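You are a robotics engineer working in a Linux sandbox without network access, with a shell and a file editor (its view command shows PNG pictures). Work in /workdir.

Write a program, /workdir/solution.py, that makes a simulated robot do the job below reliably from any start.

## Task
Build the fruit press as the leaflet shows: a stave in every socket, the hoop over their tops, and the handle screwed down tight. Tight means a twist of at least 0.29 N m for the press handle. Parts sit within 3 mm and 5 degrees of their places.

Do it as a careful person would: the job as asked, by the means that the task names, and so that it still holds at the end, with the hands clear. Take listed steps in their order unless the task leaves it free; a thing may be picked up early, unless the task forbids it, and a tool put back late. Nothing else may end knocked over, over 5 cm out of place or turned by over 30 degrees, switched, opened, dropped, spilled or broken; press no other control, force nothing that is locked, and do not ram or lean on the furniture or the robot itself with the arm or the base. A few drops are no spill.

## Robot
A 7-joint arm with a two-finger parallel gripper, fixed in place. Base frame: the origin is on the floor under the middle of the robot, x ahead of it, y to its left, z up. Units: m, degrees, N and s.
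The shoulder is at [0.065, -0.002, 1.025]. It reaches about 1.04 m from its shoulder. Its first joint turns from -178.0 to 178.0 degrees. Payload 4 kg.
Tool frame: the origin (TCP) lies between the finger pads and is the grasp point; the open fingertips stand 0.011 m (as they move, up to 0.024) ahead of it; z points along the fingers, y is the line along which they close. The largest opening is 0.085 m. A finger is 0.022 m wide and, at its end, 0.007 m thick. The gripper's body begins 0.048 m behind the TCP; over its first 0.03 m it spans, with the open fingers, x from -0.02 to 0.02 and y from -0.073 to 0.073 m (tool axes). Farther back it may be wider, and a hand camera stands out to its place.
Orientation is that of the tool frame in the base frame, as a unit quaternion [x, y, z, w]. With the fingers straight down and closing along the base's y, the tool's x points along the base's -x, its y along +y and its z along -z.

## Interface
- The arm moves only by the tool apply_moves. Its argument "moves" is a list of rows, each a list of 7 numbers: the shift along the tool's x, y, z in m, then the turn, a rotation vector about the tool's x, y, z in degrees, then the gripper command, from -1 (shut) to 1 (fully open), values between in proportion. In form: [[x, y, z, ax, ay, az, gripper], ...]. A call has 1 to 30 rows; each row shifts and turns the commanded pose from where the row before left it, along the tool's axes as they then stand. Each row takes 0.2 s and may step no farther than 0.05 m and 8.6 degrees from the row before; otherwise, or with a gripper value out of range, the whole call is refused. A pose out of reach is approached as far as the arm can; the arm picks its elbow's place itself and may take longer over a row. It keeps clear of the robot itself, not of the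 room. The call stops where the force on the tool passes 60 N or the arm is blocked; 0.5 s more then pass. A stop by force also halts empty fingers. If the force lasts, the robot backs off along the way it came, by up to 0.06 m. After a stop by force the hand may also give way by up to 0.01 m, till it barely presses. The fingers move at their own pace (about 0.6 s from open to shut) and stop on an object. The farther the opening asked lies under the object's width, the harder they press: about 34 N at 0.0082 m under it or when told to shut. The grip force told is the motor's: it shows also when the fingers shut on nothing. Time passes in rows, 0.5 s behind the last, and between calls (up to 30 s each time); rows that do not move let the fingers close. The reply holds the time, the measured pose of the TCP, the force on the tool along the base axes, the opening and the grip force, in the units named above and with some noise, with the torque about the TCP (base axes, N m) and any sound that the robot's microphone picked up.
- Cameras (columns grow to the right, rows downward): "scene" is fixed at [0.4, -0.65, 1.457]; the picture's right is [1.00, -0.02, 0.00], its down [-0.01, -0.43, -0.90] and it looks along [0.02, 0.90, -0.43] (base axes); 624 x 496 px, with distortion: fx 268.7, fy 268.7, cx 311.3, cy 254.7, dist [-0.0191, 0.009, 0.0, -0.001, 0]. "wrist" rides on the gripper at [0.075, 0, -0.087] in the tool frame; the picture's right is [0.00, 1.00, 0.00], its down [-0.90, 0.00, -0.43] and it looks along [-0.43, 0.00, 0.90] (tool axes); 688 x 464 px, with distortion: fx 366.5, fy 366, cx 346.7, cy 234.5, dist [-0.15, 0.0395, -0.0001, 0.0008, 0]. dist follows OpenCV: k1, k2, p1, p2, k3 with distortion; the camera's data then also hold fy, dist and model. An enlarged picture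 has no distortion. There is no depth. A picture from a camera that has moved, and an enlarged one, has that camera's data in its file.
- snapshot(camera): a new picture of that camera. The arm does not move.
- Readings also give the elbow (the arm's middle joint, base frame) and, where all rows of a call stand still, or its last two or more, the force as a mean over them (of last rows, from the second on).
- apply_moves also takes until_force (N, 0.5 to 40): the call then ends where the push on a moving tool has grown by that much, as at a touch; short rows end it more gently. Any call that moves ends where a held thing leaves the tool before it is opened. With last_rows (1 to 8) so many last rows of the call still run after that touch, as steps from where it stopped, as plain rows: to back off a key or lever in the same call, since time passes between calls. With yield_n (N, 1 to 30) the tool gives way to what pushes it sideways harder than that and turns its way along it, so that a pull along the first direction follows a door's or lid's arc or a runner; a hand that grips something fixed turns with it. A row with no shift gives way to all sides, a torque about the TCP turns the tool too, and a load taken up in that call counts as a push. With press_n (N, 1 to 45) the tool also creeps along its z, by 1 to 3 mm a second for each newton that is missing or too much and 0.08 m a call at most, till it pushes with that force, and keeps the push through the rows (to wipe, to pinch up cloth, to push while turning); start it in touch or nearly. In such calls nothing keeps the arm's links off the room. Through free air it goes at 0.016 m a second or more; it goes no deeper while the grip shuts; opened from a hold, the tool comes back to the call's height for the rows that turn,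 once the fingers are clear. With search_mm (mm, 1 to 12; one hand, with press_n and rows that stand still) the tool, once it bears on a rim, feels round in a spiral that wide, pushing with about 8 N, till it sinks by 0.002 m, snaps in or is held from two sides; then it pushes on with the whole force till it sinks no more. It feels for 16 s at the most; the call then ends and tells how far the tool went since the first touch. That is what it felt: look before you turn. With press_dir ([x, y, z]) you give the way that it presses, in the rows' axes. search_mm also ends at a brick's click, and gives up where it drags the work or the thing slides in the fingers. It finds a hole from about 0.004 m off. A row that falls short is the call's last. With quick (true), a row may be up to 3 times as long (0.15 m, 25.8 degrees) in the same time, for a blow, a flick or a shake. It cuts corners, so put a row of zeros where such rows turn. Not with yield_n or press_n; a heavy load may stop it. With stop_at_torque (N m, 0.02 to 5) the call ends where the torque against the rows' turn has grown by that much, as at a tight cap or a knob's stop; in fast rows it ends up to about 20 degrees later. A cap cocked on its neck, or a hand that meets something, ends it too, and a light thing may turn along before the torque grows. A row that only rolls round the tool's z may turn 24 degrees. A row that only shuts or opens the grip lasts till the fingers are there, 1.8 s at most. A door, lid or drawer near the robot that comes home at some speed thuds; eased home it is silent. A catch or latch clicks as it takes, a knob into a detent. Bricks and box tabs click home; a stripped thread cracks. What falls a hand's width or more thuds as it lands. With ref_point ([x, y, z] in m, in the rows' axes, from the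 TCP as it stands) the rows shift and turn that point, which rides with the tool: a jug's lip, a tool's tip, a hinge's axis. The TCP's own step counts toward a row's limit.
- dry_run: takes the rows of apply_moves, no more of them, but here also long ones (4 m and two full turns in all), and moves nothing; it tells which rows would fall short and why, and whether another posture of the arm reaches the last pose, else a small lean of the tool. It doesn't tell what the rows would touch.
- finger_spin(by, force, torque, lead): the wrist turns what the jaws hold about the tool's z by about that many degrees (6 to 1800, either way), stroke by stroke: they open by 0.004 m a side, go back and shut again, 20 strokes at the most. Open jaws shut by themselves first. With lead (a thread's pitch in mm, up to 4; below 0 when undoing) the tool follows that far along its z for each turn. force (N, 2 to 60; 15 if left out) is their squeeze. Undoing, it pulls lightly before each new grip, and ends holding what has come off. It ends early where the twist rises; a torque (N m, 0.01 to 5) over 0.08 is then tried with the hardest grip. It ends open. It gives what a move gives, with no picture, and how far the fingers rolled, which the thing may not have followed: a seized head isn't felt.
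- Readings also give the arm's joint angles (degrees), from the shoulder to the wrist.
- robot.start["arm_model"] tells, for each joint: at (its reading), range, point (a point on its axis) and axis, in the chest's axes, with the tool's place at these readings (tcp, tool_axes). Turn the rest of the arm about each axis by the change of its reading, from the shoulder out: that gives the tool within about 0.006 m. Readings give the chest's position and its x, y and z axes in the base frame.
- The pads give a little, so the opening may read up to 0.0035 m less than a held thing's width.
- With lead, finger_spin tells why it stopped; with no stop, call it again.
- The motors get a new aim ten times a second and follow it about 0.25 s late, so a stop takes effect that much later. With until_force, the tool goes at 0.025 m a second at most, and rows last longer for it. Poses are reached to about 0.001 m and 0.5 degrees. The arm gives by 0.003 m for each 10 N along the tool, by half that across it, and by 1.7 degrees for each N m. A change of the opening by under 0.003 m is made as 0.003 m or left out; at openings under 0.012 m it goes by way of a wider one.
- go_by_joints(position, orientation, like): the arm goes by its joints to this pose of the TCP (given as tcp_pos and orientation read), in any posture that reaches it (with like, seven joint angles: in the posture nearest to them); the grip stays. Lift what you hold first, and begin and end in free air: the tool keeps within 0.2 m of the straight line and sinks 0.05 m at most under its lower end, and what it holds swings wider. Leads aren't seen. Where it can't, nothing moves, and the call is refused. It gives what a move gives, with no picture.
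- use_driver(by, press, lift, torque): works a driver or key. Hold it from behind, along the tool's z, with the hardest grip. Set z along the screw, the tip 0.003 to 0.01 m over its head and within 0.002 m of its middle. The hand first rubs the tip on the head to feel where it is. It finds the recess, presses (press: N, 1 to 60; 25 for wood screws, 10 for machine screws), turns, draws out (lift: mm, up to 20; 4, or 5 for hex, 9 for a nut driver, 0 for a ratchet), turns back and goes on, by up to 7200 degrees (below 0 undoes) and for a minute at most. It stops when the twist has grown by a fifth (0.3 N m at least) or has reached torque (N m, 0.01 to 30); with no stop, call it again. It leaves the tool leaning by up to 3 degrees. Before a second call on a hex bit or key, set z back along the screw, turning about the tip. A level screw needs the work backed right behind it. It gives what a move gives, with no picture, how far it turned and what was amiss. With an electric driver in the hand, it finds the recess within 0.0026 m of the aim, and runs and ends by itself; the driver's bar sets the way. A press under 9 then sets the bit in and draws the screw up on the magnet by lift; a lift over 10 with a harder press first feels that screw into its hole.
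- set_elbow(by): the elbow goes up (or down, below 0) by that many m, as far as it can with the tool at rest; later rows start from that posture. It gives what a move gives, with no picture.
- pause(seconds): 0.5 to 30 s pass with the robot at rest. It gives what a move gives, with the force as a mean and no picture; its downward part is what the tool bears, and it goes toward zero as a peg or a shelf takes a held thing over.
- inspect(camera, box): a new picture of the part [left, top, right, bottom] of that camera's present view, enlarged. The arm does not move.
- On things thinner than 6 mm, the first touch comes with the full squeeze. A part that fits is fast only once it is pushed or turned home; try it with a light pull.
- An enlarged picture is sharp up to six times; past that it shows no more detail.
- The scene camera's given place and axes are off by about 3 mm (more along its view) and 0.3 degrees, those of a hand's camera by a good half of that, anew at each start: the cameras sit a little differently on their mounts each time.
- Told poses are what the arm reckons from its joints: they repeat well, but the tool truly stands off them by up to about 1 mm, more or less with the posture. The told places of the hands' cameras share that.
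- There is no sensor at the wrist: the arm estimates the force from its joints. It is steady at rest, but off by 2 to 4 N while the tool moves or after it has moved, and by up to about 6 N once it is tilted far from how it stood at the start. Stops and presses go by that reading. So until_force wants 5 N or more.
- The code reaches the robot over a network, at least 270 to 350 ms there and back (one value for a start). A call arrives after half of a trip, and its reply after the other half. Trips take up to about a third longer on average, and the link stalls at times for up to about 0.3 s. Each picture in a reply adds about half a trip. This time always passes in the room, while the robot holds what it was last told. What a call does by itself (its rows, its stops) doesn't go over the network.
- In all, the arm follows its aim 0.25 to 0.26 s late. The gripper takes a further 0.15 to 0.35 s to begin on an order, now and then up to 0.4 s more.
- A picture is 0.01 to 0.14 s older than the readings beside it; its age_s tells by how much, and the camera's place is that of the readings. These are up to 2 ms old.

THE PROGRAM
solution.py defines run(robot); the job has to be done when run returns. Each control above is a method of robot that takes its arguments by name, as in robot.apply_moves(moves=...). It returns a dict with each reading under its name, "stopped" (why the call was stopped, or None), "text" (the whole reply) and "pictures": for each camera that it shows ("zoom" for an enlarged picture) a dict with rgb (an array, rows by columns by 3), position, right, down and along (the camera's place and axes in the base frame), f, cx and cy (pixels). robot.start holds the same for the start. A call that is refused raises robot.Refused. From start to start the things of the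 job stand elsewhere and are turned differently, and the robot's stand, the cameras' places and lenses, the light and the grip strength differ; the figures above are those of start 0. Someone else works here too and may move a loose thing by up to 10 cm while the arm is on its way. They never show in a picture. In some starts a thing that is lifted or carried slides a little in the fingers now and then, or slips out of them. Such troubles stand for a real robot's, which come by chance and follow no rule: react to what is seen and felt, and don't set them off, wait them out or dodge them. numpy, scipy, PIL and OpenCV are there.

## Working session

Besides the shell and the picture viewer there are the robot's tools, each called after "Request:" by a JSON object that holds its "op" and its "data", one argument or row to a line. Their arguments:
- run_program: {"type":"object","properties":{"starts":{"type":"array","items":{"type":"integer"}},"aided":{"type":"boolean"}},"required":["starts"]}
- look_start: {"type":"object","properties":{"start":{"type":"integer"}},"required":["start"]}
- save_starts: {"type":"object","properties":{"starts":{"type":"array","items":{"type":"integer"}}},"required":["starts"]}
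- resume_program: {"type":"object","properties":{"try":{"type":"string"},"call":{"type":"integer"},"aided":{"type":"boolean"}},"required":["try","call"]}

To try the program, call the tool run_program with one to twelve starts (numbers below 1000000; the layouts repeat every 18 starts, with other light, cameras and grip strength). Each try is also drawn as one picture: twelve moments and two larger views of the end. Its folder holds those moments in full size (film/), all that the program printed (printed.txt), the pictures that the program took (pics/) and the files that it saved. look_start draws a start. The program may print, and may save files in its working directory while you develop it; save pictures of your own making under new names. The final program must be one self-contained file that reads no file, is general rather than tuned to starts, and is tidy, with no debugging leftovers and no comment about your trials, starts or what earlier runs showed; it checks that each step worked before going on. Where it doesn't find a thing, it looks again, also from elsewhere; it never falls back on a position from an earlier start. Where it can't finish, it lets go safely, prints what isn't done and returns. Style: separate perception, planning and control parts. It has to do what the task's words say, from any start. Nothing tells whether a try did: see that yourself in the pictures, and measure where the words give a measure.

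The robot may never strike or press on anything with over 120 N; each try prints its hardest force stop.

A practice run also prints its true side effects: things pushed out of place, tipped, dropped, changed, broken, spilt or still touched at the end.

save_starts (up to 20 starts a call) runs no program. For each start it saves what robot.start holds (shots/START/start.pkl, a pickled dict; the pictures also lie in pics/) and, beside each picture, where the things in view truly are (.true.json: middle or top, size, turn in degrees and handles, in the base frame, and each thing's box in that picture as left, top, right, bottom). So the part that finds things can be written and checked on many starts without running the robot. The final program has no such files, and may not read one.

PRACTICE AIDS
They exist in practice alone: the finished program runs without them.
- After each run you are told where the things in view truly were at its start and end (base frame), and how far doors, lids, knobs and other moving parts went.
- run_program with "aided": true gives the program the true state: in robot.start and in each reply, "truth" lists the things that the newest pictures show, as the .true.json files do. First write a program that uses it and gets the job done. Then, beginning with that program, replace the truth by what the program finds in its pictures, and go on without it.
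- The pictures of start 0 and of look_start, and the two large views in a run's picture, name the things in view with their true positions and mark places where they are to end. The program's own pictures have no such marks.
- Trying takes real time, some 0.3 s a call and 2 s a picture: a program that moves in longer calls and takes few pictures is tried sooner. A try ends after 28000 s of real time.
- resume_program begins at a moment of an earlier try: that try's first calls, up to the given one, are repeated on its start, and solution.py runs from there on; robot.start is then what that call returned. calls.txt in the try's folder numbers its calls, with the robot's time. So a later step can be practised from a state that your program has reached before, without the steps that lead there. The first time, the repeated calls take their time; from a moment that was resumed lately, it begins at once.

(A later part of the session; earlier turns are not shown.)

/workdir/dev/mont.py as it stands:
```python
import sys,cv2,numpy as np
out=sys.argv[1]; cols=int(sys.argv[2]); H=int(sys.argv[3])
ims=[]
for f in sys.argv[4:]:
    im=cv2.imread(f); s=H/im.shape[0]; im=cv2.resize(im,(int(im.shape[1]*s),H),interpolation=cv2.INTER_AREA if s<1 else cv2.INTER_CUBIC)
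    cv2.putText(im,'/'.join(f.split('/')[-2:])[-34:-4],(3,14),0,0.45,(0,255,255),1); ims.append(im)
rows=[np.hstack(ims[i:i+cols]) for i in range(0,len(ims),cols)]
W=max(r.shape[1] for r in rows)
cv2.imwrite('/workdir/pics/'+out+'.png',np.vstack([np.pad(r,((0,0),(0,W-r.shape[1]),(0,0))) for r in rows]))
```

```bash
                camera = target - attitude(heading, slant)[:, 2] * distance * far
                tool = pose(camera - axes @ CAMERA_PLACE, axes)
                options.append((tool, tool, gap, (slant / 25) ** 2 + 4 * (1 - far)))
        return self.choose(options, q, Obstacles(self.world), least=0.025)

    # ---- grasps

    def grasp(self, thing, tilts, q):
        """How to take a loose part; tilts maps each usable tilt of the hand to its cost."""
        options = [(tool, shifted(tool, Z * (0.035 + self._reach_down(thing, tool))), opening, cost)
                   for tool, opening, cost in self._grasps(thing, tilts)]
        return self.choose(options, q, Obstacles(self.world, but=thing), least=0.0015)

    @staticmethod
    def _reach_down(thing, tool):
        return np.vstack(thing.pieces())[:, 2].max() - tool[2, 3] + 0.024

    def _grasps(self, thing, tilts):
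        kind, middle, table = thing.kind, thing.middle, self.world.table
        if kind is STAVE and lean(thing.frame) < 20:
            for side in (0, 180):
                heading = bearing(thing.frame[:3, 0]) + side
                yield pinch(middle, heading, 0, STAVE_THICK, table + STAVE_LENGTH - 0.026), 0.036, 0.0
        elif kind is STAVE:
            width = STAVE_WIDTH if abs(thing.frame[2, 1]) > 0.7 else STAVE_THICK
            for end, (tilt, cost), back, play in itertools.product(
                    (1, -1), tilts.items(), (0.022, 0.010, 0.034), (0.014, 0.008)):
                along = thing.frame[:3, 2] * end
                yield (pinch(middle - along * back, bearing(along), tilt, width, table + 0.002), width + play,
                       cost + 40 * abs(back - 0.022) + 80 * (0.014 - play))
        elif kind is HOOP:
            for heading, (tilt, cost), side in itertools.product(self.HEADINGS, tilts.items(), (90, -90)):
                wall = middle + direction(heading + side) * (HOOP_OUTER + HOOP_INNER) / 2
                yield pinch(wall, heading, tilt, kind.grip_width, table + 0.003), kind.grip_width + 0.022, cost
        else:
            floor = table + {PLATE: 0.016, BLOCK: 0.014, COLLAR: 0.002, HANDLE: 0.005}[kind]
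            headings = bearing(thing.frame[:3, 0]) + np.array([0, 180]) if kind is HANDLE else self.HEADINGS
            for heading, (tilt, cost), play in itertools.product(headings, tilts.items(), (0.018, 0.010)):
                yield (pinch(middle, heading, tilt, kind.grip_width, floor), kind.grip_width + play,
                       cost + 60 * (0.018 - play))

    def usable_tilts(self, kind, seat, rise, tilts, q):
        """Those of the tilts with which the hand can also bring a round part down to its seat."""
        sample = Thing(kind, pose(Z * self.world.table))
        usable = {}
        for tilt, cost in tilts.items():
            tool, _, _ = next(self._grasps(sample, {tilt: cost}))
            if self.placement(Thing(kind, inverse(tool) @ sample.frame), seat, rise, self.HEADINGS, q):
                usable[tilt] = cost
        return usable

    # ---- places

    def placement(self, held, seat, rise, yaws, q, opening=None):
        """How to lower a held part by rise onto its seat, turned by any of the yaws."""
        tools = [seat @ pose(rotation=turn(Z * yaw)) @ inverse(held.frame) for yaw in yaws]
        options = [(tool, shifted(tool, Z * rise), opening or held.kind.grip_width + 0.012, 0.0) for tool in tools]
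        return self.choose(options, q, Obstacles(self.world), part_solids(held.kind, held.frame))

    def free_spots(self, near, wanted, count=10):
        """Bare places on the table with their costs: near the given points, with the wanted room around."""
        obstacles = Obstacles(self.world)
        low, high = self.world.area[:, 0].min(0), self.world.area[:, 0].max(0)
        spots = []
        for x, y in itertools.product(np.arange(low[0], high[0], 0.03), np.arange(low[1], high[1], 0.03)):
            spot = np.array([x, y, self.world.table])
            inside, out = self.world.on_table(spot), np.linalg.norm((spot - self.kin.shoulder)[:2])
            if inside > 0.02 and 0.33 < out < 0.68:
                room = np.linalg.norm(obstacles.points[:, :2] - spot[:2], axis=1).min()
                way = sum(np.linalg.norm((spot - point)[:2]) for point in near)
                if room > 0.4 * wanted:
                    spots.append((2 * way + 4 * max(1 - room / wanted, 0) + 15 * max(0.08 - inside, 0), spot))
        chosen = []
        for cost, spot in sorted(spots, key=lambda pair: pair[0]):
            if len(chosen) < count and all(np.linalg.norm(spot - other) > 0.05 for _, other in chosen):
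                chosen.append((cost, spot))
        return chosen

    def standing_place(self, held, q):
        """Where and how to stand a held stave on its end, with little wood behind it for the camera."""
        here = self.kin.chain(q)[0][:3, 3]
        wood = np.array([t.middle for t in self.world.loose] + [self.world.pan[:3, 3]] * 4)
        options = []
        for (cost, spot), yaw in itertools.product(self.free_spots([here, self.world.pan[:3, 3]], 0.08), self.HEADINGS):
            tool = pose(spot, turn(Z * yaw)) @ inverse(held.frame)
            behind = (wood - spot) @ turn(Z * bearing(tool[:3, 2]))
            clutter = np.sum((behind[:, 0] > 0) & (abs(behind[:, 1]) < 0.07 + 0.15 * behind[:, 0]))
            options.append((tool, shifted(tool, Z * 0.025), 0.05, cost + 0.15 * clutter))
        return self.choose(options, q, Obstacles(self.world), part_solids(STAVE, held.frame), least=0.006)

    # ---- ways

    def route(self, q, goal, solids, carrying=False, barred=()):
        """Stops (tool pose, posture) that lead by straight joint moves from q to an Approach's entry; or None."""
        obstacles = Obstacles(self.world)
        stops = [(self.kin.chain(q)[0], q), (goal.entry, goal.q)]
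        for share in (0, 1, 0.5):
            like = q + (goal.q - q) * share
            tool = self.kin.chain(like)[0]
            inward = unit((self.kin.shoulder - tool[:3, 3]) * [1, 1, 0])
            shifts = [Z * up + inward * back for up in (0.04, 0.09, 0.15, 0.22) for back in (0, 0.12)]
            shifts += [turn(Z * a) @ inward * 0.09 + Z * 0.018 for a in range(0, 360, 30)]
            for via in (shifted(tool, shift) for shift in shifts):
                stops += [(via, track[0]) for track in [self.kin.follow(like, [via])] if track]
        rooms = [self._room_at(obstacles, posture, solids) for _, posture in stops]
        lengths = np.array([[0.4 + self.kin.effort(qa, qb) + 2 * np.linalg.norm((a - b)[:3, 3])
                             for b, qb in stops] for a, qa in stops])
        for i, (tool, posture) in enumerate(stops[2:], 2):
            if rooms[i] < 0.012 or any(np.allclose(posture, other, atol=1) for other in barred):
                lengths[:, i] = np.inf
            elif carrying:
                lengths[:, i] += 30 * max(0.03 - self.world.on_table(tool[:3, 3]), 0)
        checked = set()
        for _ in range(400):
            path = shortest_path(lengths)
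            if path is None:
                return None
            leg = next((leg for leg in zip(path, path[1:]) if leg not in checked), None)
            if leg is None:
                return [stops[i] for i in path[1:]]
            checked.add(leg)
            if not self._leg_clear(obstacles, *(stops[i][1] for i in leg), *(rooms[i] for i in leg), solids):
                lengths[leg] = np.inf
        return None

    def _room_at(self, obstacles, q, solids):
        tool, elbow = self.kin.chain(q)
        return min(obstacles.room(tool, solids), obstacles.headroom(tool, solids),
                   obstacles.forearm_room(elbow, apply(tool, -Z * self.kin.hand)))

    def _leg_clear(self, obstacles, a, b, room_a, room_b, solids):
        count = 3 + int(self.kin.effort(a, b) * 70)
        shares = np.linspace(0, 1, count + 1)
        places = np.array([self.kin.chain(a + (b - a) * s)[0][:3, 3] for s in shares])
        straight = places[0] + np.outer(shares, places[-1] - places[0])
        if np.linalg.norm(places - straight, axis=1).max() > 0.17 or places[:, 2].min() < straight[:, 2].min() - 0.04:
            return False
        for i in sorted(range(1, count), key=lambda k: k * 0.618 % 1):
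            from_a, to_b = np.linalg.norm(places[i] - places[[0, -1]], axis=1)
            needed = min(0.022, room_a - 0.003 + 0.12 * from_a, room_b - 0.003 + 0.12 * to_b)
            if self._room_at(obstacles, a + (b - a) * shares[i], solids) < needed:
                return False
        return True


def shortest_path(lengths):
    """The shortest way from node 0 to node 1 through a matrix of lengths, or None."""
    best = np.full(len(lengths), np.inf)
    best[0] = 0.0
    before = np.zeros(len(lengths), int)
    for _ in range(6):
        through = best[:, None] + lengths
        better = through.min(0) < best
        before[better], best[better] = through.argmin(0)[better], through.min(0)[better]
    if np.isinf(best[1]):
        return None
    path = [1]
    while path[0] != 0:
        path.insert(0, int(before[path[0]]))
    return path


EOF
cat > src/4_control.py <<'EOF'
# =====================================================================================
# Control
# =====================================================================================

class Setback(Exception):
    """A step did not work; it may be tried again."""


class Slipped(Setback):
    """The held part has left the fingers."""


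class Arm:
    """Moves the arm and the gripper, and keeps the newest readings."""
    ROW_TIME, ROW_TURN, ROWS = 0.2, 8.0, 30

    def __init__(self, robot):
        self.robot = robot
        self.reading = robot.start
        self.opening = FULL_OPENING
        self.held_width = None

    @property
    def tool(self):
        return pose(self.reading["tcp_pos"], Rotation.from_quat(self.reading["orientation"]).as_matrix())

    @property
    def q(self):
        return np.array(self.reading["joint angles"], float)

    @property
    def gap(self):
        return float(np.clip(self.reading["finger_gap"], 0, FULL_OPENING))

    @property
    def force(self):
        return np.array(self.reading.get("mean force") or self.reading["force"], float)

    def _note(self, reply):
        """Keeps a reply's readings; tells whether the call was cut short."""
        if "tcp_pos" in reply:
            self.reading = reply
        if self.held_width is not None and self.gap < self.held_width - 0.007:
            self.held_width = None
            raise Slipped("the part slipped out of the fingers")
        return bool(reply.get("stopped"))

    def _run(self, steps, **options):
        grip = float(np.clip(2 * self.opening / FULL_OPENING - 1, -1, 1))
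        rows = [[float(v) for v in step] + [grip] for step in steps]
        return any(self._note(self.robot.apply_moves(moves=rows[i:i + self.ROWS], **options))
                   for i in range(0, len(rows), self.ROWS))

    def _steps(self, start, goal, speed):
        shift, spin = goal[:3, 3] - start[:3, 3], turn_vector(start[:3, :3].T @ goal[:3, :3])
        count = int(np.ceil(max(np.linalg.norm(shift) / (speed * self.ROW_TIME),
                                np.linalg.norm(spin) / self.ROW_TURN, 1)))
        return [np.r_[(start[:3, :3] @ turn(spin * i / count)).T @ shift, spin] / count for i in range(count)]

    def line(self, *goals, speed=0.12, **options):
        """Goes in straight lines through the goals; speed is one for all or one for each. True if stopped."""
        speeds = np.broadcast_to(speed, len(goals))
        legs = zip((self.tool,) + goals, goals, speeds)
        return self._run([step for leg in legs for step in self._steps(*leg)], **options)

    def settle(self, goal, within=0.0003, speed=0.08):
        """Goes to a pose in free air and takes out what the arm falls short by."""
        for _ in range(3):
            error = inverse(self.tool) @ goal
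            if np.linalg.norm(error[:3, 3]) < within and np.linalg.norm(turn_vector(error[:3, :3])) < within * 700:
                return
            if self.line(goal, speed=speed):
                raise Setback("the hand met something")

    def rise(self, by, speed=0.12):
        return self.line(shifted(self.tool, Z * by), speed=speed)

    def hold_still(self, rows, **options):
        return self._run([np.zeros(6)] * rows, **options)

    def roll(self, angle, step, advance=0.0, **options):
        """Turns about the tool's z in steps, advancing along it. True if stopped."""
        count = int(np.ceil(abs(angle) / step))
        return self._run([np.array([0, 0, advance, 0, 0, angle]) / count] * count, **options)

    def by_joints(self, tool, q):
        return self._note(self.robot.go_by_joints(
            position=tool[:3, 3].tolist(), orientation=Rotation.from_matrix(tool[:3, :3]).as_quat().tolist(),
            like=[float(v) for v in q]))

    def open(self, opening):
        self.held_width = None
        self.opening = min(opening, FULL_OPENING)
        for _ in range(3):
            self.hold_still(1)
            if abs(self.gap - self.opening) < 0.003:
                return

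    def grip(self, width):
        """Shuts the fingers; tells whether they stopped on something of that width."""
        self.opening = 0.0
        self.hold_still(1)
        if self.gap > width + 0.002:
            self.hold_still(2)
        if not width - 0.005 < self.gap < width + 0.003:
            return False
        self.held_width = width
        return True


class Eyes:
    """Takes pictures and turns them into Views with the colour cast and the mounting error taken out."""

    def __init__(self, robot, arm):
        self.robot, self.arm = robot, arm
        self.white = white_balance(robot.start["pictures"]["wrist"])
        self.mount = np.zeros(6)

    def _view(self, picture):
        return View(picture, self.white, self.mount, self.arm.tool, self.arm.gap)

    def wide(self):
        return self._view(self.robot.snapshot(camera="wrist")["pictures"]["wrist"])

    def enlarged(self, wide, points):
        """An enlarged picture of the place of the points in a wide picture from the same pose."""
        return self._view(self.robot.inspect(camera="wrist", box=wide.box_around(points))["pictures"]["zoom"])

    def scene(self):
        picture = self.robot.snapshot(camera="scene")["pictures"]["scene"]
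        return View(picture, white_balance(picture))


EOF
cat > src/5_job.py <<'EOF'
# =====================================================================================
# The job
# =====================================================================================

class Job:
    """Carries the steps out and checks each of them."""

    def __init__(self, robot):
        self.robot = robot
        self.arm = Arm(robot)
        self.eyes = Eyes(robot, self.arm)
        self.kin = Kinematics(robot.start)
        self.world = self.planner = self.held = None

    # ---- getting about and looking

    def travel(self, goal):
        """Takes the hand through free air to an Approach's entry."""
        if goal is None:
            raise Setback("no pose within reach is clear")
        barred = []
        for _ in range(4):
            solids = hand_solids(self.arm.gap) + (part_solids(self.held.kind, self.held.frame) if self.held else ())
            stops = self.planner.route(self.arm.q, goal, solids, self.held is not None, barred)
            if stops is None:
                break
            try:
                for tool, q in stops:
                    if self.arm.by_joints(tool, q):
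                        raise Setback("the arm was stopped on its way")
                return
            except self.robot.Refused as e:
                log("refused", e)  #DEV
                barred.append(q)
        raise Setback("no clear way was found")

    def in_hand(self):
        return Thing(self.held.kind, self.arm.tool @ self.held.frame)

    def look(self):
        """Takes a wide picture and brings the list of loose parts up to date. Gives it and the parts in it."""
        view = self.eyes.wide()
        hidden = view.hidden(self.world.press_pieces() + (self.in_hand().pieces() if self.held else []))
        things = find_things(view, self.world.table, hidden)
        self.world.take_in(view, hidden, things)
        show("look", view, things, hidden)  #DEV
        return view, things

    def look_at(self, point, distance):
        self.travel(self.planner.viewpoint(point, distance, self.arm.q, self.arm.gap))
        return self.look()

    def study_pan(self):
        """Finds the pan, and measures it and the hand camera's mounting from several sides."""
        middle = spot_pan(self.eyes.scene())
        if middle is None:
            middle = spot_pan(self.eyes.wide())
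        if middle is None:
            raise Setback("the pan was not found")
        self.world = World(pose(middle - Z * (RIM_TOP - 0.03)))
        self.planner = Planner(self.kin, self.world)
        away = bearing(middle - self.kin.shoulder)
        side = 1 if self.arm.q[6] > 0 else -1
        wides, closes = [], []
        for heading, distance in ((125, 0.42), (90, 0.33), (0, 0.38), (-90, 0.33)):
            rim = apply(self.world.pan, Z * RIM_TOP)
            self.travel(self.planner.viewpoint(rim, distance, self.arm.q, self.arm.gap, [away + side * heading]))
            self.arm.hold_still(1)
            wide = self.eyes.wide()
            if not wides:
                around = np.vstack([circle(r, 0, 200) for r in np.arange(0.12, 0.3, 0.02)])
                around = apply(self.world.pan, around[around @ direction(away) < 0.05])
                self.eyes.white = white_balance(wide.picture, wide.project(around))
            pan = find_pan(wide)
            if pan is None:
                raise Setback("the pan was not recognised")
            self.world.pan = pan
            wides.append(wide)
            closes.append(self.eyes.enlarged(wide, apply(pan, circle(PAN_RADIUS, RIM_TOP))))
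        self.eyes.mount, pan = calibrate(closes, self.world.pan)
        for view in wides + closes:
            view.remount(self.eyes.mount)
        self.world.pan = face_spout(wides, pan)
        self.world.leaflet = find_leaflet(wides, pan)
        log("mount", self.eyes.mount, "pan", P(self.world.pan), "leaflet", None if self.world.leaflet is None else P(self.world.leaflet), "white", self.eyes.white)  #DEV
        for view in closes:  #DEV
            log("  view", P(fit_pan(view, self.world.pan, spread=(5, 5, 5, 2))[0]))  #DEV

    def survey(self):
        """Looks over the table on both sides of the pan."""
        pan = self.world.pan[:3, 3]
        back = direction(bearing(pan)) if self.world.leaflet is None else self.world.leaflet[:3, 0]
        for left, behind in ((0.38, 0.03), (0.38, -0.16), (0.0, -0.2), (-0.36, -0.16), (-0.36, 0.06)):
            self.look_at(pan + np.cross(Z, back) * left + back * behind, 0.48)
        self.world.note_area()
        log("loose", [(t.kind.name, t.middle[:2].round(3).tolist()) for t in self.world.loose])  #DEV

    def check_pan(self, view, reach=0.003):
        """Measures the pan again where a picture shows enough of it."""
        in_front = self.world.press_pieces()[1:] + (self.in_hand().pieces() if self.held else [])
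        pan, share, count = fit_pan(view, self.world.pan, reach, in_front, spread=(5, 5, 0.001, 2))
        log("  pan", (pan - self.world.pan)[:3, 3] * 1000, round(share, 2), count)  #DEV
        if share < 0.6 or count < 50:
            return False
        self.world.pan = pan
        return True

    def check_hold(self, view, reach=0.006):
        """Measures how the held part sits in the fingers."""
        kind, tool = self.held.kind, self.arm.tool
        pads = Z * (fingertip(self.arm.gap) - 0.01)

        def pose_of(x):
            return tool @ shifted(turned_about(pads, x[3:]) @ self.held.frame, x[:3] * MM)

        frame, share = fit_outline(view, kind, pose_of, np.zeros(6), (3, 0.5, 3, 0.5, 5, 0.5), reach, view.hidden())
        d = inverse(tool) @ frame @ inverse(self.held.frame)  #DEV
        log("  hold", (apply(d, pads) - pads) * 1000, turn_vector(d[:3, :3]), round(share, 2))  #DEV
        show("hold", view, [Thing(kind, frame)], view.hidden(), self.world.pan)  #DEV
        if share > 0.6:
            self.held = Thing(kind, inverse(tool) @ frame)
        return share > 0.6

    # ---- taking and letting go

    def take(self, kind, tilts, only=None):
        """Picks up a loose part of a kind."""
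        for _ in range(4):
            things = [only] if only else self.world.of_kind(kind)
            plans = [(self.planner.grasp(t, tilts, self.arm.q), t) for t in things]
            plans = [(plan.cost + 6 * apart(t.frame, self.world.pan), plan, t) for plan, t in plans if plan]
            if not plans:
                raise Setback(f"no {kind.name} can be taken")
            _, plan, thing = min(plans, key=lambda entry: entry[0])
            log("take", kind.name, P(thing.frame), "tilt", round(180 - lean(plan.tool)), "q", plan.q.round(), "cost", round(plan.cost, 1))  #DEV
            if abs(self.arm.opening - plan.opening) > 0.002:
                self.arm.open(plan.opening)
            self.travel(plan)
            view, _ = self.look()
            seen, share = sighting(view, kind, thing.frame, view.hidden(), 0.006)
            log("  seen", (seen.middle - thing.middle) * 1000, turn_vector(seen.frame[:3, :3] @ thing.frame[:3, :3].T)[2].round(1), round(share, 2))  #DEV
            show("seen", view, [seen], view.hidden())  #DEV
            if share < 0.55:
                continue
            tool = seen.frame @ inverse(thing.frame) @ plan.tool
            above = shifted(tool, plan.entry[:3, 3] - plan.tool[:3, 3])
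            self.arm.settle(shifted(above, -Z * 0.025), within=0.0008)
            width = STAVE_THICK if kind is STAVE and abs(tool[:3, 1] @ seen.frame[:3, 1]) > 0.7 else kind.grip_width
            if not self.arm.line(tool, speed=0.025, until_force=10) and self.arm.grip(width):
                frame = inverse(self.arm.tool) @ seen.frame
                if kind is not HOOP:
                    frame = shifted(frame, -Y * apply(frame, kind.middle)[1])
                self.held = Thing(kind, frame)
                self.world.loose = [t for t in self.world.loose
                                    if t.kind is not kind or np.linalg.norm(t.middle - seen.middle) > 0.015]
                self.arm.rise(0.04)
                return
            self.arm.open(plan.opening)
            self.arm.line(above)
        raise Setback(f"the {kind.name} could not be taken")

    def release(self, opening):
        self.arm.open(opening)
        self.held = None

    def tool_for(self, frame):
        """The tool pose that brings the held part to a pose."""
        return frame @ inverse(self.held.frame)

    def over_axis(self, height):
        """The pose of the held round part, upright on the spindle's line and turned as it is now."""
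        now = self.in_hand().frame
        return pose(apply(self.world.pan, Z * height), turn(Z * bearing(now[:3, 0])))

    # ---- the steps

    def thread_on(self, kind):
        """Lowers a plate, block or collar down the spindle onto what is there."""
        height = self.world.stack_height()
        rise = SPINDLE_TOP + 0.02 - height
        tilts = {tilt: tilt / 40 for tilt in (0, 15, 30, 40, 50, 56, 62)}
        self.take(kind, self.planner.usable_tilts(kind, shifted(self.world.pan, Z * height), rise, tilts, self.arm.q))
        plan = self.planner.placement(self.held, shifted(self.world.pan, Z * height), rise, Planner.HEADINGS, self.arm.q)
        self.travel(plan)
        view = self.eyes.wide()
        self.check_pan(view)
        self.check_hold(view)
        self.arm.settle(self.tool_for(self.over_axis(SPINDLE_TOP + 0.004)))
        show("axis", self.eyes.wide())  #DEV
        self.arm.line(*[self.tool_for(self.over_axis(h)) for h in (SPINDLE_TOP - 0.006, height + 0.004, height - 0.002)],
                      speed=(0.01, 0.025, 0.008), until_force=8)
        log("  down", P(inverse(self.world.pan) @ self.in_hand().frame), "want", height, self.arm.force)  #DEV
        if self.in_hand().frame[2, 3] - self.world.table > height + 0.004:
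            raise Setback(f"the {kind.name} did not go down the spindle")
        self.release(plan.opening)
        self.world.built.append(Thing(kind, pose(Z * height)))
        self.arm.line(self.arm.tool @ pose(-Z * 0.07))
        show("after", self.eyes.wide(), self.world.press_parts()[-1:], None, self.world.pan)  #DEV

    def stand_stave(self):
        """Takes a lying stave and stands it on its end on the table."""
        self.take(STAVE, {35: 0.0, 30: 0.1, 40: 0.1, 25: 0.4, 45: 0.3, 52: 0.8})
        if self.held.frame[0, 2] > 0:
            self.held = Thing(STAVE, self.held.frame @ turned_about(STAVE.middle, X * 180))
        plan = self.planner.standing_place(self.held, self.arm.q)
        self.travel(plan)
        spot = plan.tool @ self.held.frame
        log("stand", P(spot), "q", plan.q.round(), "cost", round(plan.cost, 1))  #DEV
        self.check_hold(self.eyes.wide())
        self.arm.settle(self.tool_for(shifted(spot, Z * 0.006)), within=0.0005)
        self.arm.line(self.tool_for(shifted(spot, -Z * 0.001)), speed=0.008, until_force=6)
        log("  down", P(self.in_hand().frame), self.arm.force)  #DEV
        standing = Thing(STAVE, spot)
        self.release(plan.opening)
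        self.arm.line(shifted(self.arm.tool @ pose(-Z * 0.04), Z * 0.04))
        self.world.loose.append(standing)
        return standing

    def set_stave(self, index):
        """Puts a stave into a socket."""
        self.take(STAVE, {0: 0.0}, only=self.stand_stave())
        seat = self.world.pan @ socket_pose(index)
        depth = RING_TOP - PAN_FLOOR
        plan = self.planner.placement(self.held, seat, depth + 0.012, (0, 180), self.arm.q, STAVE_THICK + 0.01)
        self.travel(plan)
        local = inverse(self.world.pan) @ plan.tool @ self.held.frame
        log("socket", index, "q", plan.q.round())  #DEV
        view = self.eyes.wide()
        self.check_pan(view)
        self.check_hold(self.eyes.enlarged(view, np.vstack(self.in_hand().pieces())), 0.003)
        seat = self.world.pan @ local
        self.arm.settle(self.tool_for(shifted(seat, Z * (depth + 0.003))))
        show("foot", self.eyes.enlarged(view, apply(seat, circle(0.03, depth))), [self.in_hand()], None, self.world.pan)  #DEV
        self.arm.line(self.tool_for(shifted(seat, -Z * 0.006)), speed=0.01, until_force=10)
        log("  down", P(inverse(seat) @ self.in_hand().frame), self.arm.force)  #DEV
        if (self.in_hand().frame - seat)[2, 3] > 0.008:
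            raise Setback("the stave did not go into its socket")
        self.release(plan.opening)
        self.world.built.append(Thing(STAVE, socket_pose(index)))
        self.arm.rise(0.04)
        show("after", self.eyes.wide(), self.world.press_parts()[-1:], None, self.world.pan)  #DEV

    def socket_order(self):
        """The leaflet's two halves, the one away from the spout first, each from its far end on."""
        order = []
        for half in ([9, 10, 11, 0, 1, 2], [3, 4, 5, 6, 7, 8]):
            source = np.mean([t.middle for t in self.world.of_kind(STAVE)] , 0) + self.kin.shoulder
            ends = [np.linalg.norm(apply(self.world.pan, socket_pose(i)[:3, 3]) - source / 2) for i in half]
            order += half if ends[0] > ends[-1] else half[::-1]
        return order


EOF
cat > dev/hooks.py <<'EOF'
import pickle, time, os
np.set_printoptions(precision=2, suppress=True, linewidth=200)
_S = dict(n=0, t=0.0, t0=time.time(), f=None)
def log(*a):
    if _S['f'] is None: _S['f'] = open('log.txt', 'a')
    print(f"[{_S['n']} {_S['t']:.0f}s]", *a, file=_S['f'], flush=True)
def P(f):
    return f"{(f[:3,3]*1000).round(1)} yaw {bearing(f[:3,0]):.1f} lean {lean(f):.1f}"
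def show(name, view, things=(), hidden=None, pan=None):
    im = view.picture['rgb'][..., ::-1].copy()
    if hidden is not None: cv2.drawContours(im, cv2.findContours(hidden.astype(np.uint8), cv2.RETR_LIST, cv2.CHAIN_APPROX_NONE)[0], -1, (255, 0, 0), 1)
    pts = [(apply(t.frame, outline(view, t.kind, t.frame)[0]), (0, 255, 0)) for t in things]
    if pan is not None: pts.append((apply(pan, pan_edges()[0]), (255, 255, 0)))
    for Q, c in pts:
        for u in view.project(Q): cv2.circle(im, tuple(int(v) for v in np.round(u)), 0, c, -1)
    os.makedirs('d', exist_ok=True)
    cv2.imwrite(f"{_S['n']:04d}_{name}.jpg", im, [1, 92])
def _state(job):
    w = job.world
    if w is None: return None
    T = lambda L: [(t.kind.name, t.frame, t.doubt) for t in L]
    return dict(pan=w.pan, leaflet=w.leaflet, area=w.area, loose=T(w.loose), built=T(w.built), held=T([job.held] if job.held else []),
                mount=job.eyes.mount, white=job.eyes.white, opening=job.arm.opening, held_width=job.arm.held_width, tool=job.arm.tool, gap=job.arm.gap, q=job.arm.q,
                reading={k: v for k, v in job.arm.reading.items() if k != 'pictures'})
def _restore(job, s):
    K = {k.name: k for k in KINDS}; T = lambda L: [Thing(K[n], f, d) for n, f, d in L]
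    w = job.world = World(s['pan']); w.leaflet, w.area, w.loose, w.built = s['leaflet'], s['area'], T(s['loose']), T(s['built'])
    job.planner = Planner(job.kin, w); job.held = (T(s['held']) + [None])[0]
    job.eyes.mount, job.eyes.white, job.arm.opening, job.arm.held_width = s['mount'], s['white'], s['opening'], s['held_width']
    job.arm.reading = s['reading']
def mark(job, name):
    log('MARK', name); pickle.dump(_state(job), open(f'state_{name}.pkl', 'wb'))
class Spy:
    def __init__(s, robot): s._r = robot; s.start = robot.start; s.Refused = robot.Refused; s.job = None; s.f = open('trace.txt', 'w'); s.truth = None
    def __getattr__(s, name):
        def call(**kw):
            r = getattr(s._r, name)(**kw); _S['n'] += 1; _S['t'] = r.get('time_s', _S['t'])
            k = {a: (b if a != 'moves' else (len(b), (np.sum(b, 0)[:6] * [1e3, 1e3, 1e3, 1, 1, 1]).round(1).tolist(), round(b[-1][6], 2))) for a, b in kw.items() if a not in ('position', 'orientation', 'like')}
            print(_S['n'], _S['t'], name, k, '->', *[r.get(x) for x in ('tcp_pos', 'force', 'moment', 'finger_gap', 'grasp_force', 'joint angles') if x in r], file=s.f, flush=True)
            known = ('time_s', 'tcp_pos', 'orientation', 'force', 'mean force', 'moment', 'finger_gap', 'grasp_force', 'joint angles', 'elbow', 'joints allow', 'chest', 'pictures')
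            extra = [l for l in r['text'].split('\n') if not l.startswith(known)]
            if extra and name not in ('snapshot', 'inspect'): log('   !', name, ' | '.join(extra).replace("the force on the tool changed by as much as was asked; the commanded pose now lies on the row's line, as far along as the tool got", 'touch')[:300])
            if r.get('pictures'): s.truth = r.get('truth')
            for pic in r.get('pictures', {}).values():
                d = {a: b for a, b in pic.items() if a != 'rgb'}; d['png'] = cv2.imencode('.png', pic['rgb'])[1]; d['state'] = _state(s.job); d['truth'] = r.get('truth')
                pickle.dump(d, open(f"{_S['n']:04d}.pkl", 'wb'))
            return r
        return call
def begin(robot, state=None, layout=None):
    spy = Spy(robot)
    if state: spy.start = pickle.load(open(f'/workdir/shots/{layout}/start.pkl', 'rb'))
    job = spy.job = Job(spy)
    if state: _restore(job, pickle.load(open(state, 'rb')))
    return job
EOF
cat > dev/mk.sh <<'EOF'
#!/bin/bash
cd /workdir; cat src/[0-9]_*.py dev/hooks.py dev/$1.py > solution.py; python3 -c "import solution"
EOF
chmod +x dev/mk.sh
cat > dev/x1.py <<'EOF'
def run(robot):
    job=begin(robot)
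    try:
        job.study_pan(); job.survey(); mark(job,'survey')
        job.thread_on(PLATE); mark(job,'plate')
        for i in range(3): job.thread_on(BLOCK); mark(job,f'block{i}')
        for i in job.socket_order()[:2]: job.set_stave(i); mark(job,f'stave{i}')
    except Setback as e: log('SETBACK',e)
    print('real',time.time()-_S['t0'])
EOF
dev/mk.sh x1; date
```

```text
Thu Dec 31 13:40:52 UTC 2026
```

Request:
{"op": "run_program", "data": {
  "starts": [4],
  "aided": true
}}

```text
start 4: the program ran to its end; ended at 144 s after 84 calls; force stops 0; side effects: fp block2 is still touched; picture: runs/006_start4/film.png
truly, at the start (base frame, m): fruit press pan middle [0.614, 0.024, 0.843], turned -90.0 degrees; pressing plate middle [0.637, -0.193, 0.755], turned -103.0 degrees; pressing block middle [0.464, -0.169, 0.758], turned -100.0 degrees; pressing block middle [0.539, -0.347, 0.758], turned 173.0 degrees; pressing block middle [0.625, -0.352, 0.758], turned 137.0 degrees; thrust collar middle [0.456, -0.252, 0.746], turned -62.0 degrees; oak stave middle [0.486, 0.178, 0.746], turned -90.0 degrees; oak stave middle [0.455, 0.232, 0.746], turned -95.0 degrees; oak stave middle [0.473, 0.282, 0.746], turned -93.0 degrees; oak stave middle [0.458, 0.339, 0.746], turned -94.0 degrees; oak stave middle [0.449, 0.398, 0.746], turned -91.0 degrees; oak stave middle [0.535, 0.508, 0.746], turned -71.0 degrees; oak stave middle [0.671, 0.163, 0.746], turned -98.0 degrees; oak stave middle [0.662, 0.239, 0.746], turned -95.0 degrees; oak stave middle [0.628, 0.294, 0.746], turned -94.0 degrees; oak stave middle [0.617, 0.347, 0.746], turned -93.0 degrees
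truly, at the end (base frame, m): fruit press pan middle [0.614, 0.024, 0.843], turned -90.0 degrees; pressing plate middle [0.627, 0.024, 0.795], turned -73.0 degrees; pressing block middle [0.627, 0.024, 0.828], turned -38.0 degrees; pressing block middle [0.539, -0.347, 0.758], turned 173.0 degrees; pressing block middle [0.625, 0.03, 0.966], turned 164.0 degrees; thrust collar middle [0.456, -0.252, 0.746], turned -62.0 degrees; oak stave middle [0.486, 0.178, 0.746], turned -90.0 degrees; oak stave middle [0.455, 0.232, 0.746], turned -95.0 degrees; oak stave middle [0.473, 0.282, 0.746], turned -93.0 degrees; oak stave middle [0.458, 0.339, 0.746], turned -94.0 degrees; oak stave middle [0.449, 0.398, 0.746], turned -91.0 degrees; oak stave middle [0.535, 0.508, 0.746], turned -71.0 degrees; oak stave middle [0.671, 0.163, 0.746], turned -98.0 degrees; oak stave middle [0.662, 0.239, 0.746], turned -95.0 degrees; oak stave middle [0.628, 0.294, 0.746], turned -94.0 degrees; oak stave middle [0.617, 0.347, 0.746], turned -93.0 degrees
real 172.39000821113586
```

```bash
cd /workdir/runs/006_start4; cut -c1-260 log.txt; ls *.jpg | tr '\n' ' '; python3 ../../dev/mont.py m 3 400 $(ls *hold.jpg *axis.jpg)
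```

```text
[17 25s] mount [ 0.36  0.76  0.48 -0.06  0.02  0.  ] pan [625.3  25.1 739.6] yaw -0.2 lean 0.0 leaflet [770.   15.8 739.6] yaw -3.7 lean 0.0 white [1.01 1.   0.99]
[17 25s]   view [625.2  25.2 739.6] yaw -0.2 lean 0.0
[17 25s]   view [625.3  25.1 739.7] yaw -0.2 lean 0.0
[17 25s]   view [625.2  25.1 739.3] yaw -0.2 lean 0.0
[17 25s]   view [625.3  25.1 739.6] yaw -0.2 lean 0.0
[27 46s] loose [('stave', [0.727, 0.459]), ('stave', [0.449, 0.399]), ('stave', [0.457, 0.339]), ('stave', [0.533, 0.508]), ('stave', [0.616, 0.348]), ('stave', [0.627, 0.295]), ('stave', [0.633, 0.4]), ('stave', [0.662, 0.239]), ('stave', [0.471, 0.283]), ('s
[27 46s] MARK survey
[27 46s] take plate [ 636.1 -192.1  739.6] yaw 119.9 lean 0.0 tilt 50 q [   2.   76.    0.   36.   41.   98. -127.] cost 2.0
[30 54s]   seen [-0.27 -0.02  0.  ] 0.0 0.98
[37 65s]   pan [0. 0. 0.] 0.0 0
[37 65s]   hold [-0.37  0.07  0.25] [-0.07  0.38 -0.1 ] 1.0
[43 79s]   down [ 1.4 -1.1 39.7] yaw 149.9 lean 0.1 want 0.04 [ 0.5 -1.8 -0.7]
[46 82s] MARK plate
[46 82s] take block [ 462.2 -168.8  739.6] yaw 176.7 lean 0.0 tilt 50 q [  -4.   61.    0.   67.   26.   96. -154.] cost 2.0
[51 91s]   seen [0.61 0.77 0.  ] -0.0 1.0
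[59 104s]   pan [0. 0. 0.] 0.0 0
[59 104s]   hold [-0.55  0.22 -0.77] [-0.01  0.33 -0.01] 0.87
[65 116s]   down [ 1.  -1.2 70.1] yaw -120.2 lean 0.2 want 0.07 [-0.3 -2.3  1.3]
[68 119s] MARK block0
[68 119s] take block [ 624.6 -352.4  739.6] yaw 73.5 lean 0.0 tilt 30 q [ -18.   58.    0.   59.   33.   65. -102.] cost 1.3
[72 127s]   seen [-0.14  0.71  0.  ] 0.0 1.0
[79 138s]   pan [ 0.19 -0.37 -0.  ] 0.99 146
[79 138s]   hold [ 2.44 -0.01 -4.31] [ 0.02 13.01  0.02] 0.93
[84 144s]    ! apply_moves stopped in row 5: touch
[84 144s]   down [ -0.6   3.  210.4] yaw 90.4 lean 0.2 want 0.10600000000000001 [ 0.7 -1.1 -2.2]
[84 144s] SETBACK the block did not go down the spindle
0019_look.jpg 0021_look.jpg 0023_look.jpg 0025_look.jpg 0027_look.jpg 0030_look.jpg 0030_seen.jpg 0037_hold.jpg 0041_axis.jpg 0046_after.jpg 0051_look.jpg 0051_seen.jpg 0059_hold.jpg 0063_axis.jpg 0068_after.jpg 0072_look.jpg 0072_seen.jpg 0079_hold.jpg 0083_axis.jpg 
```

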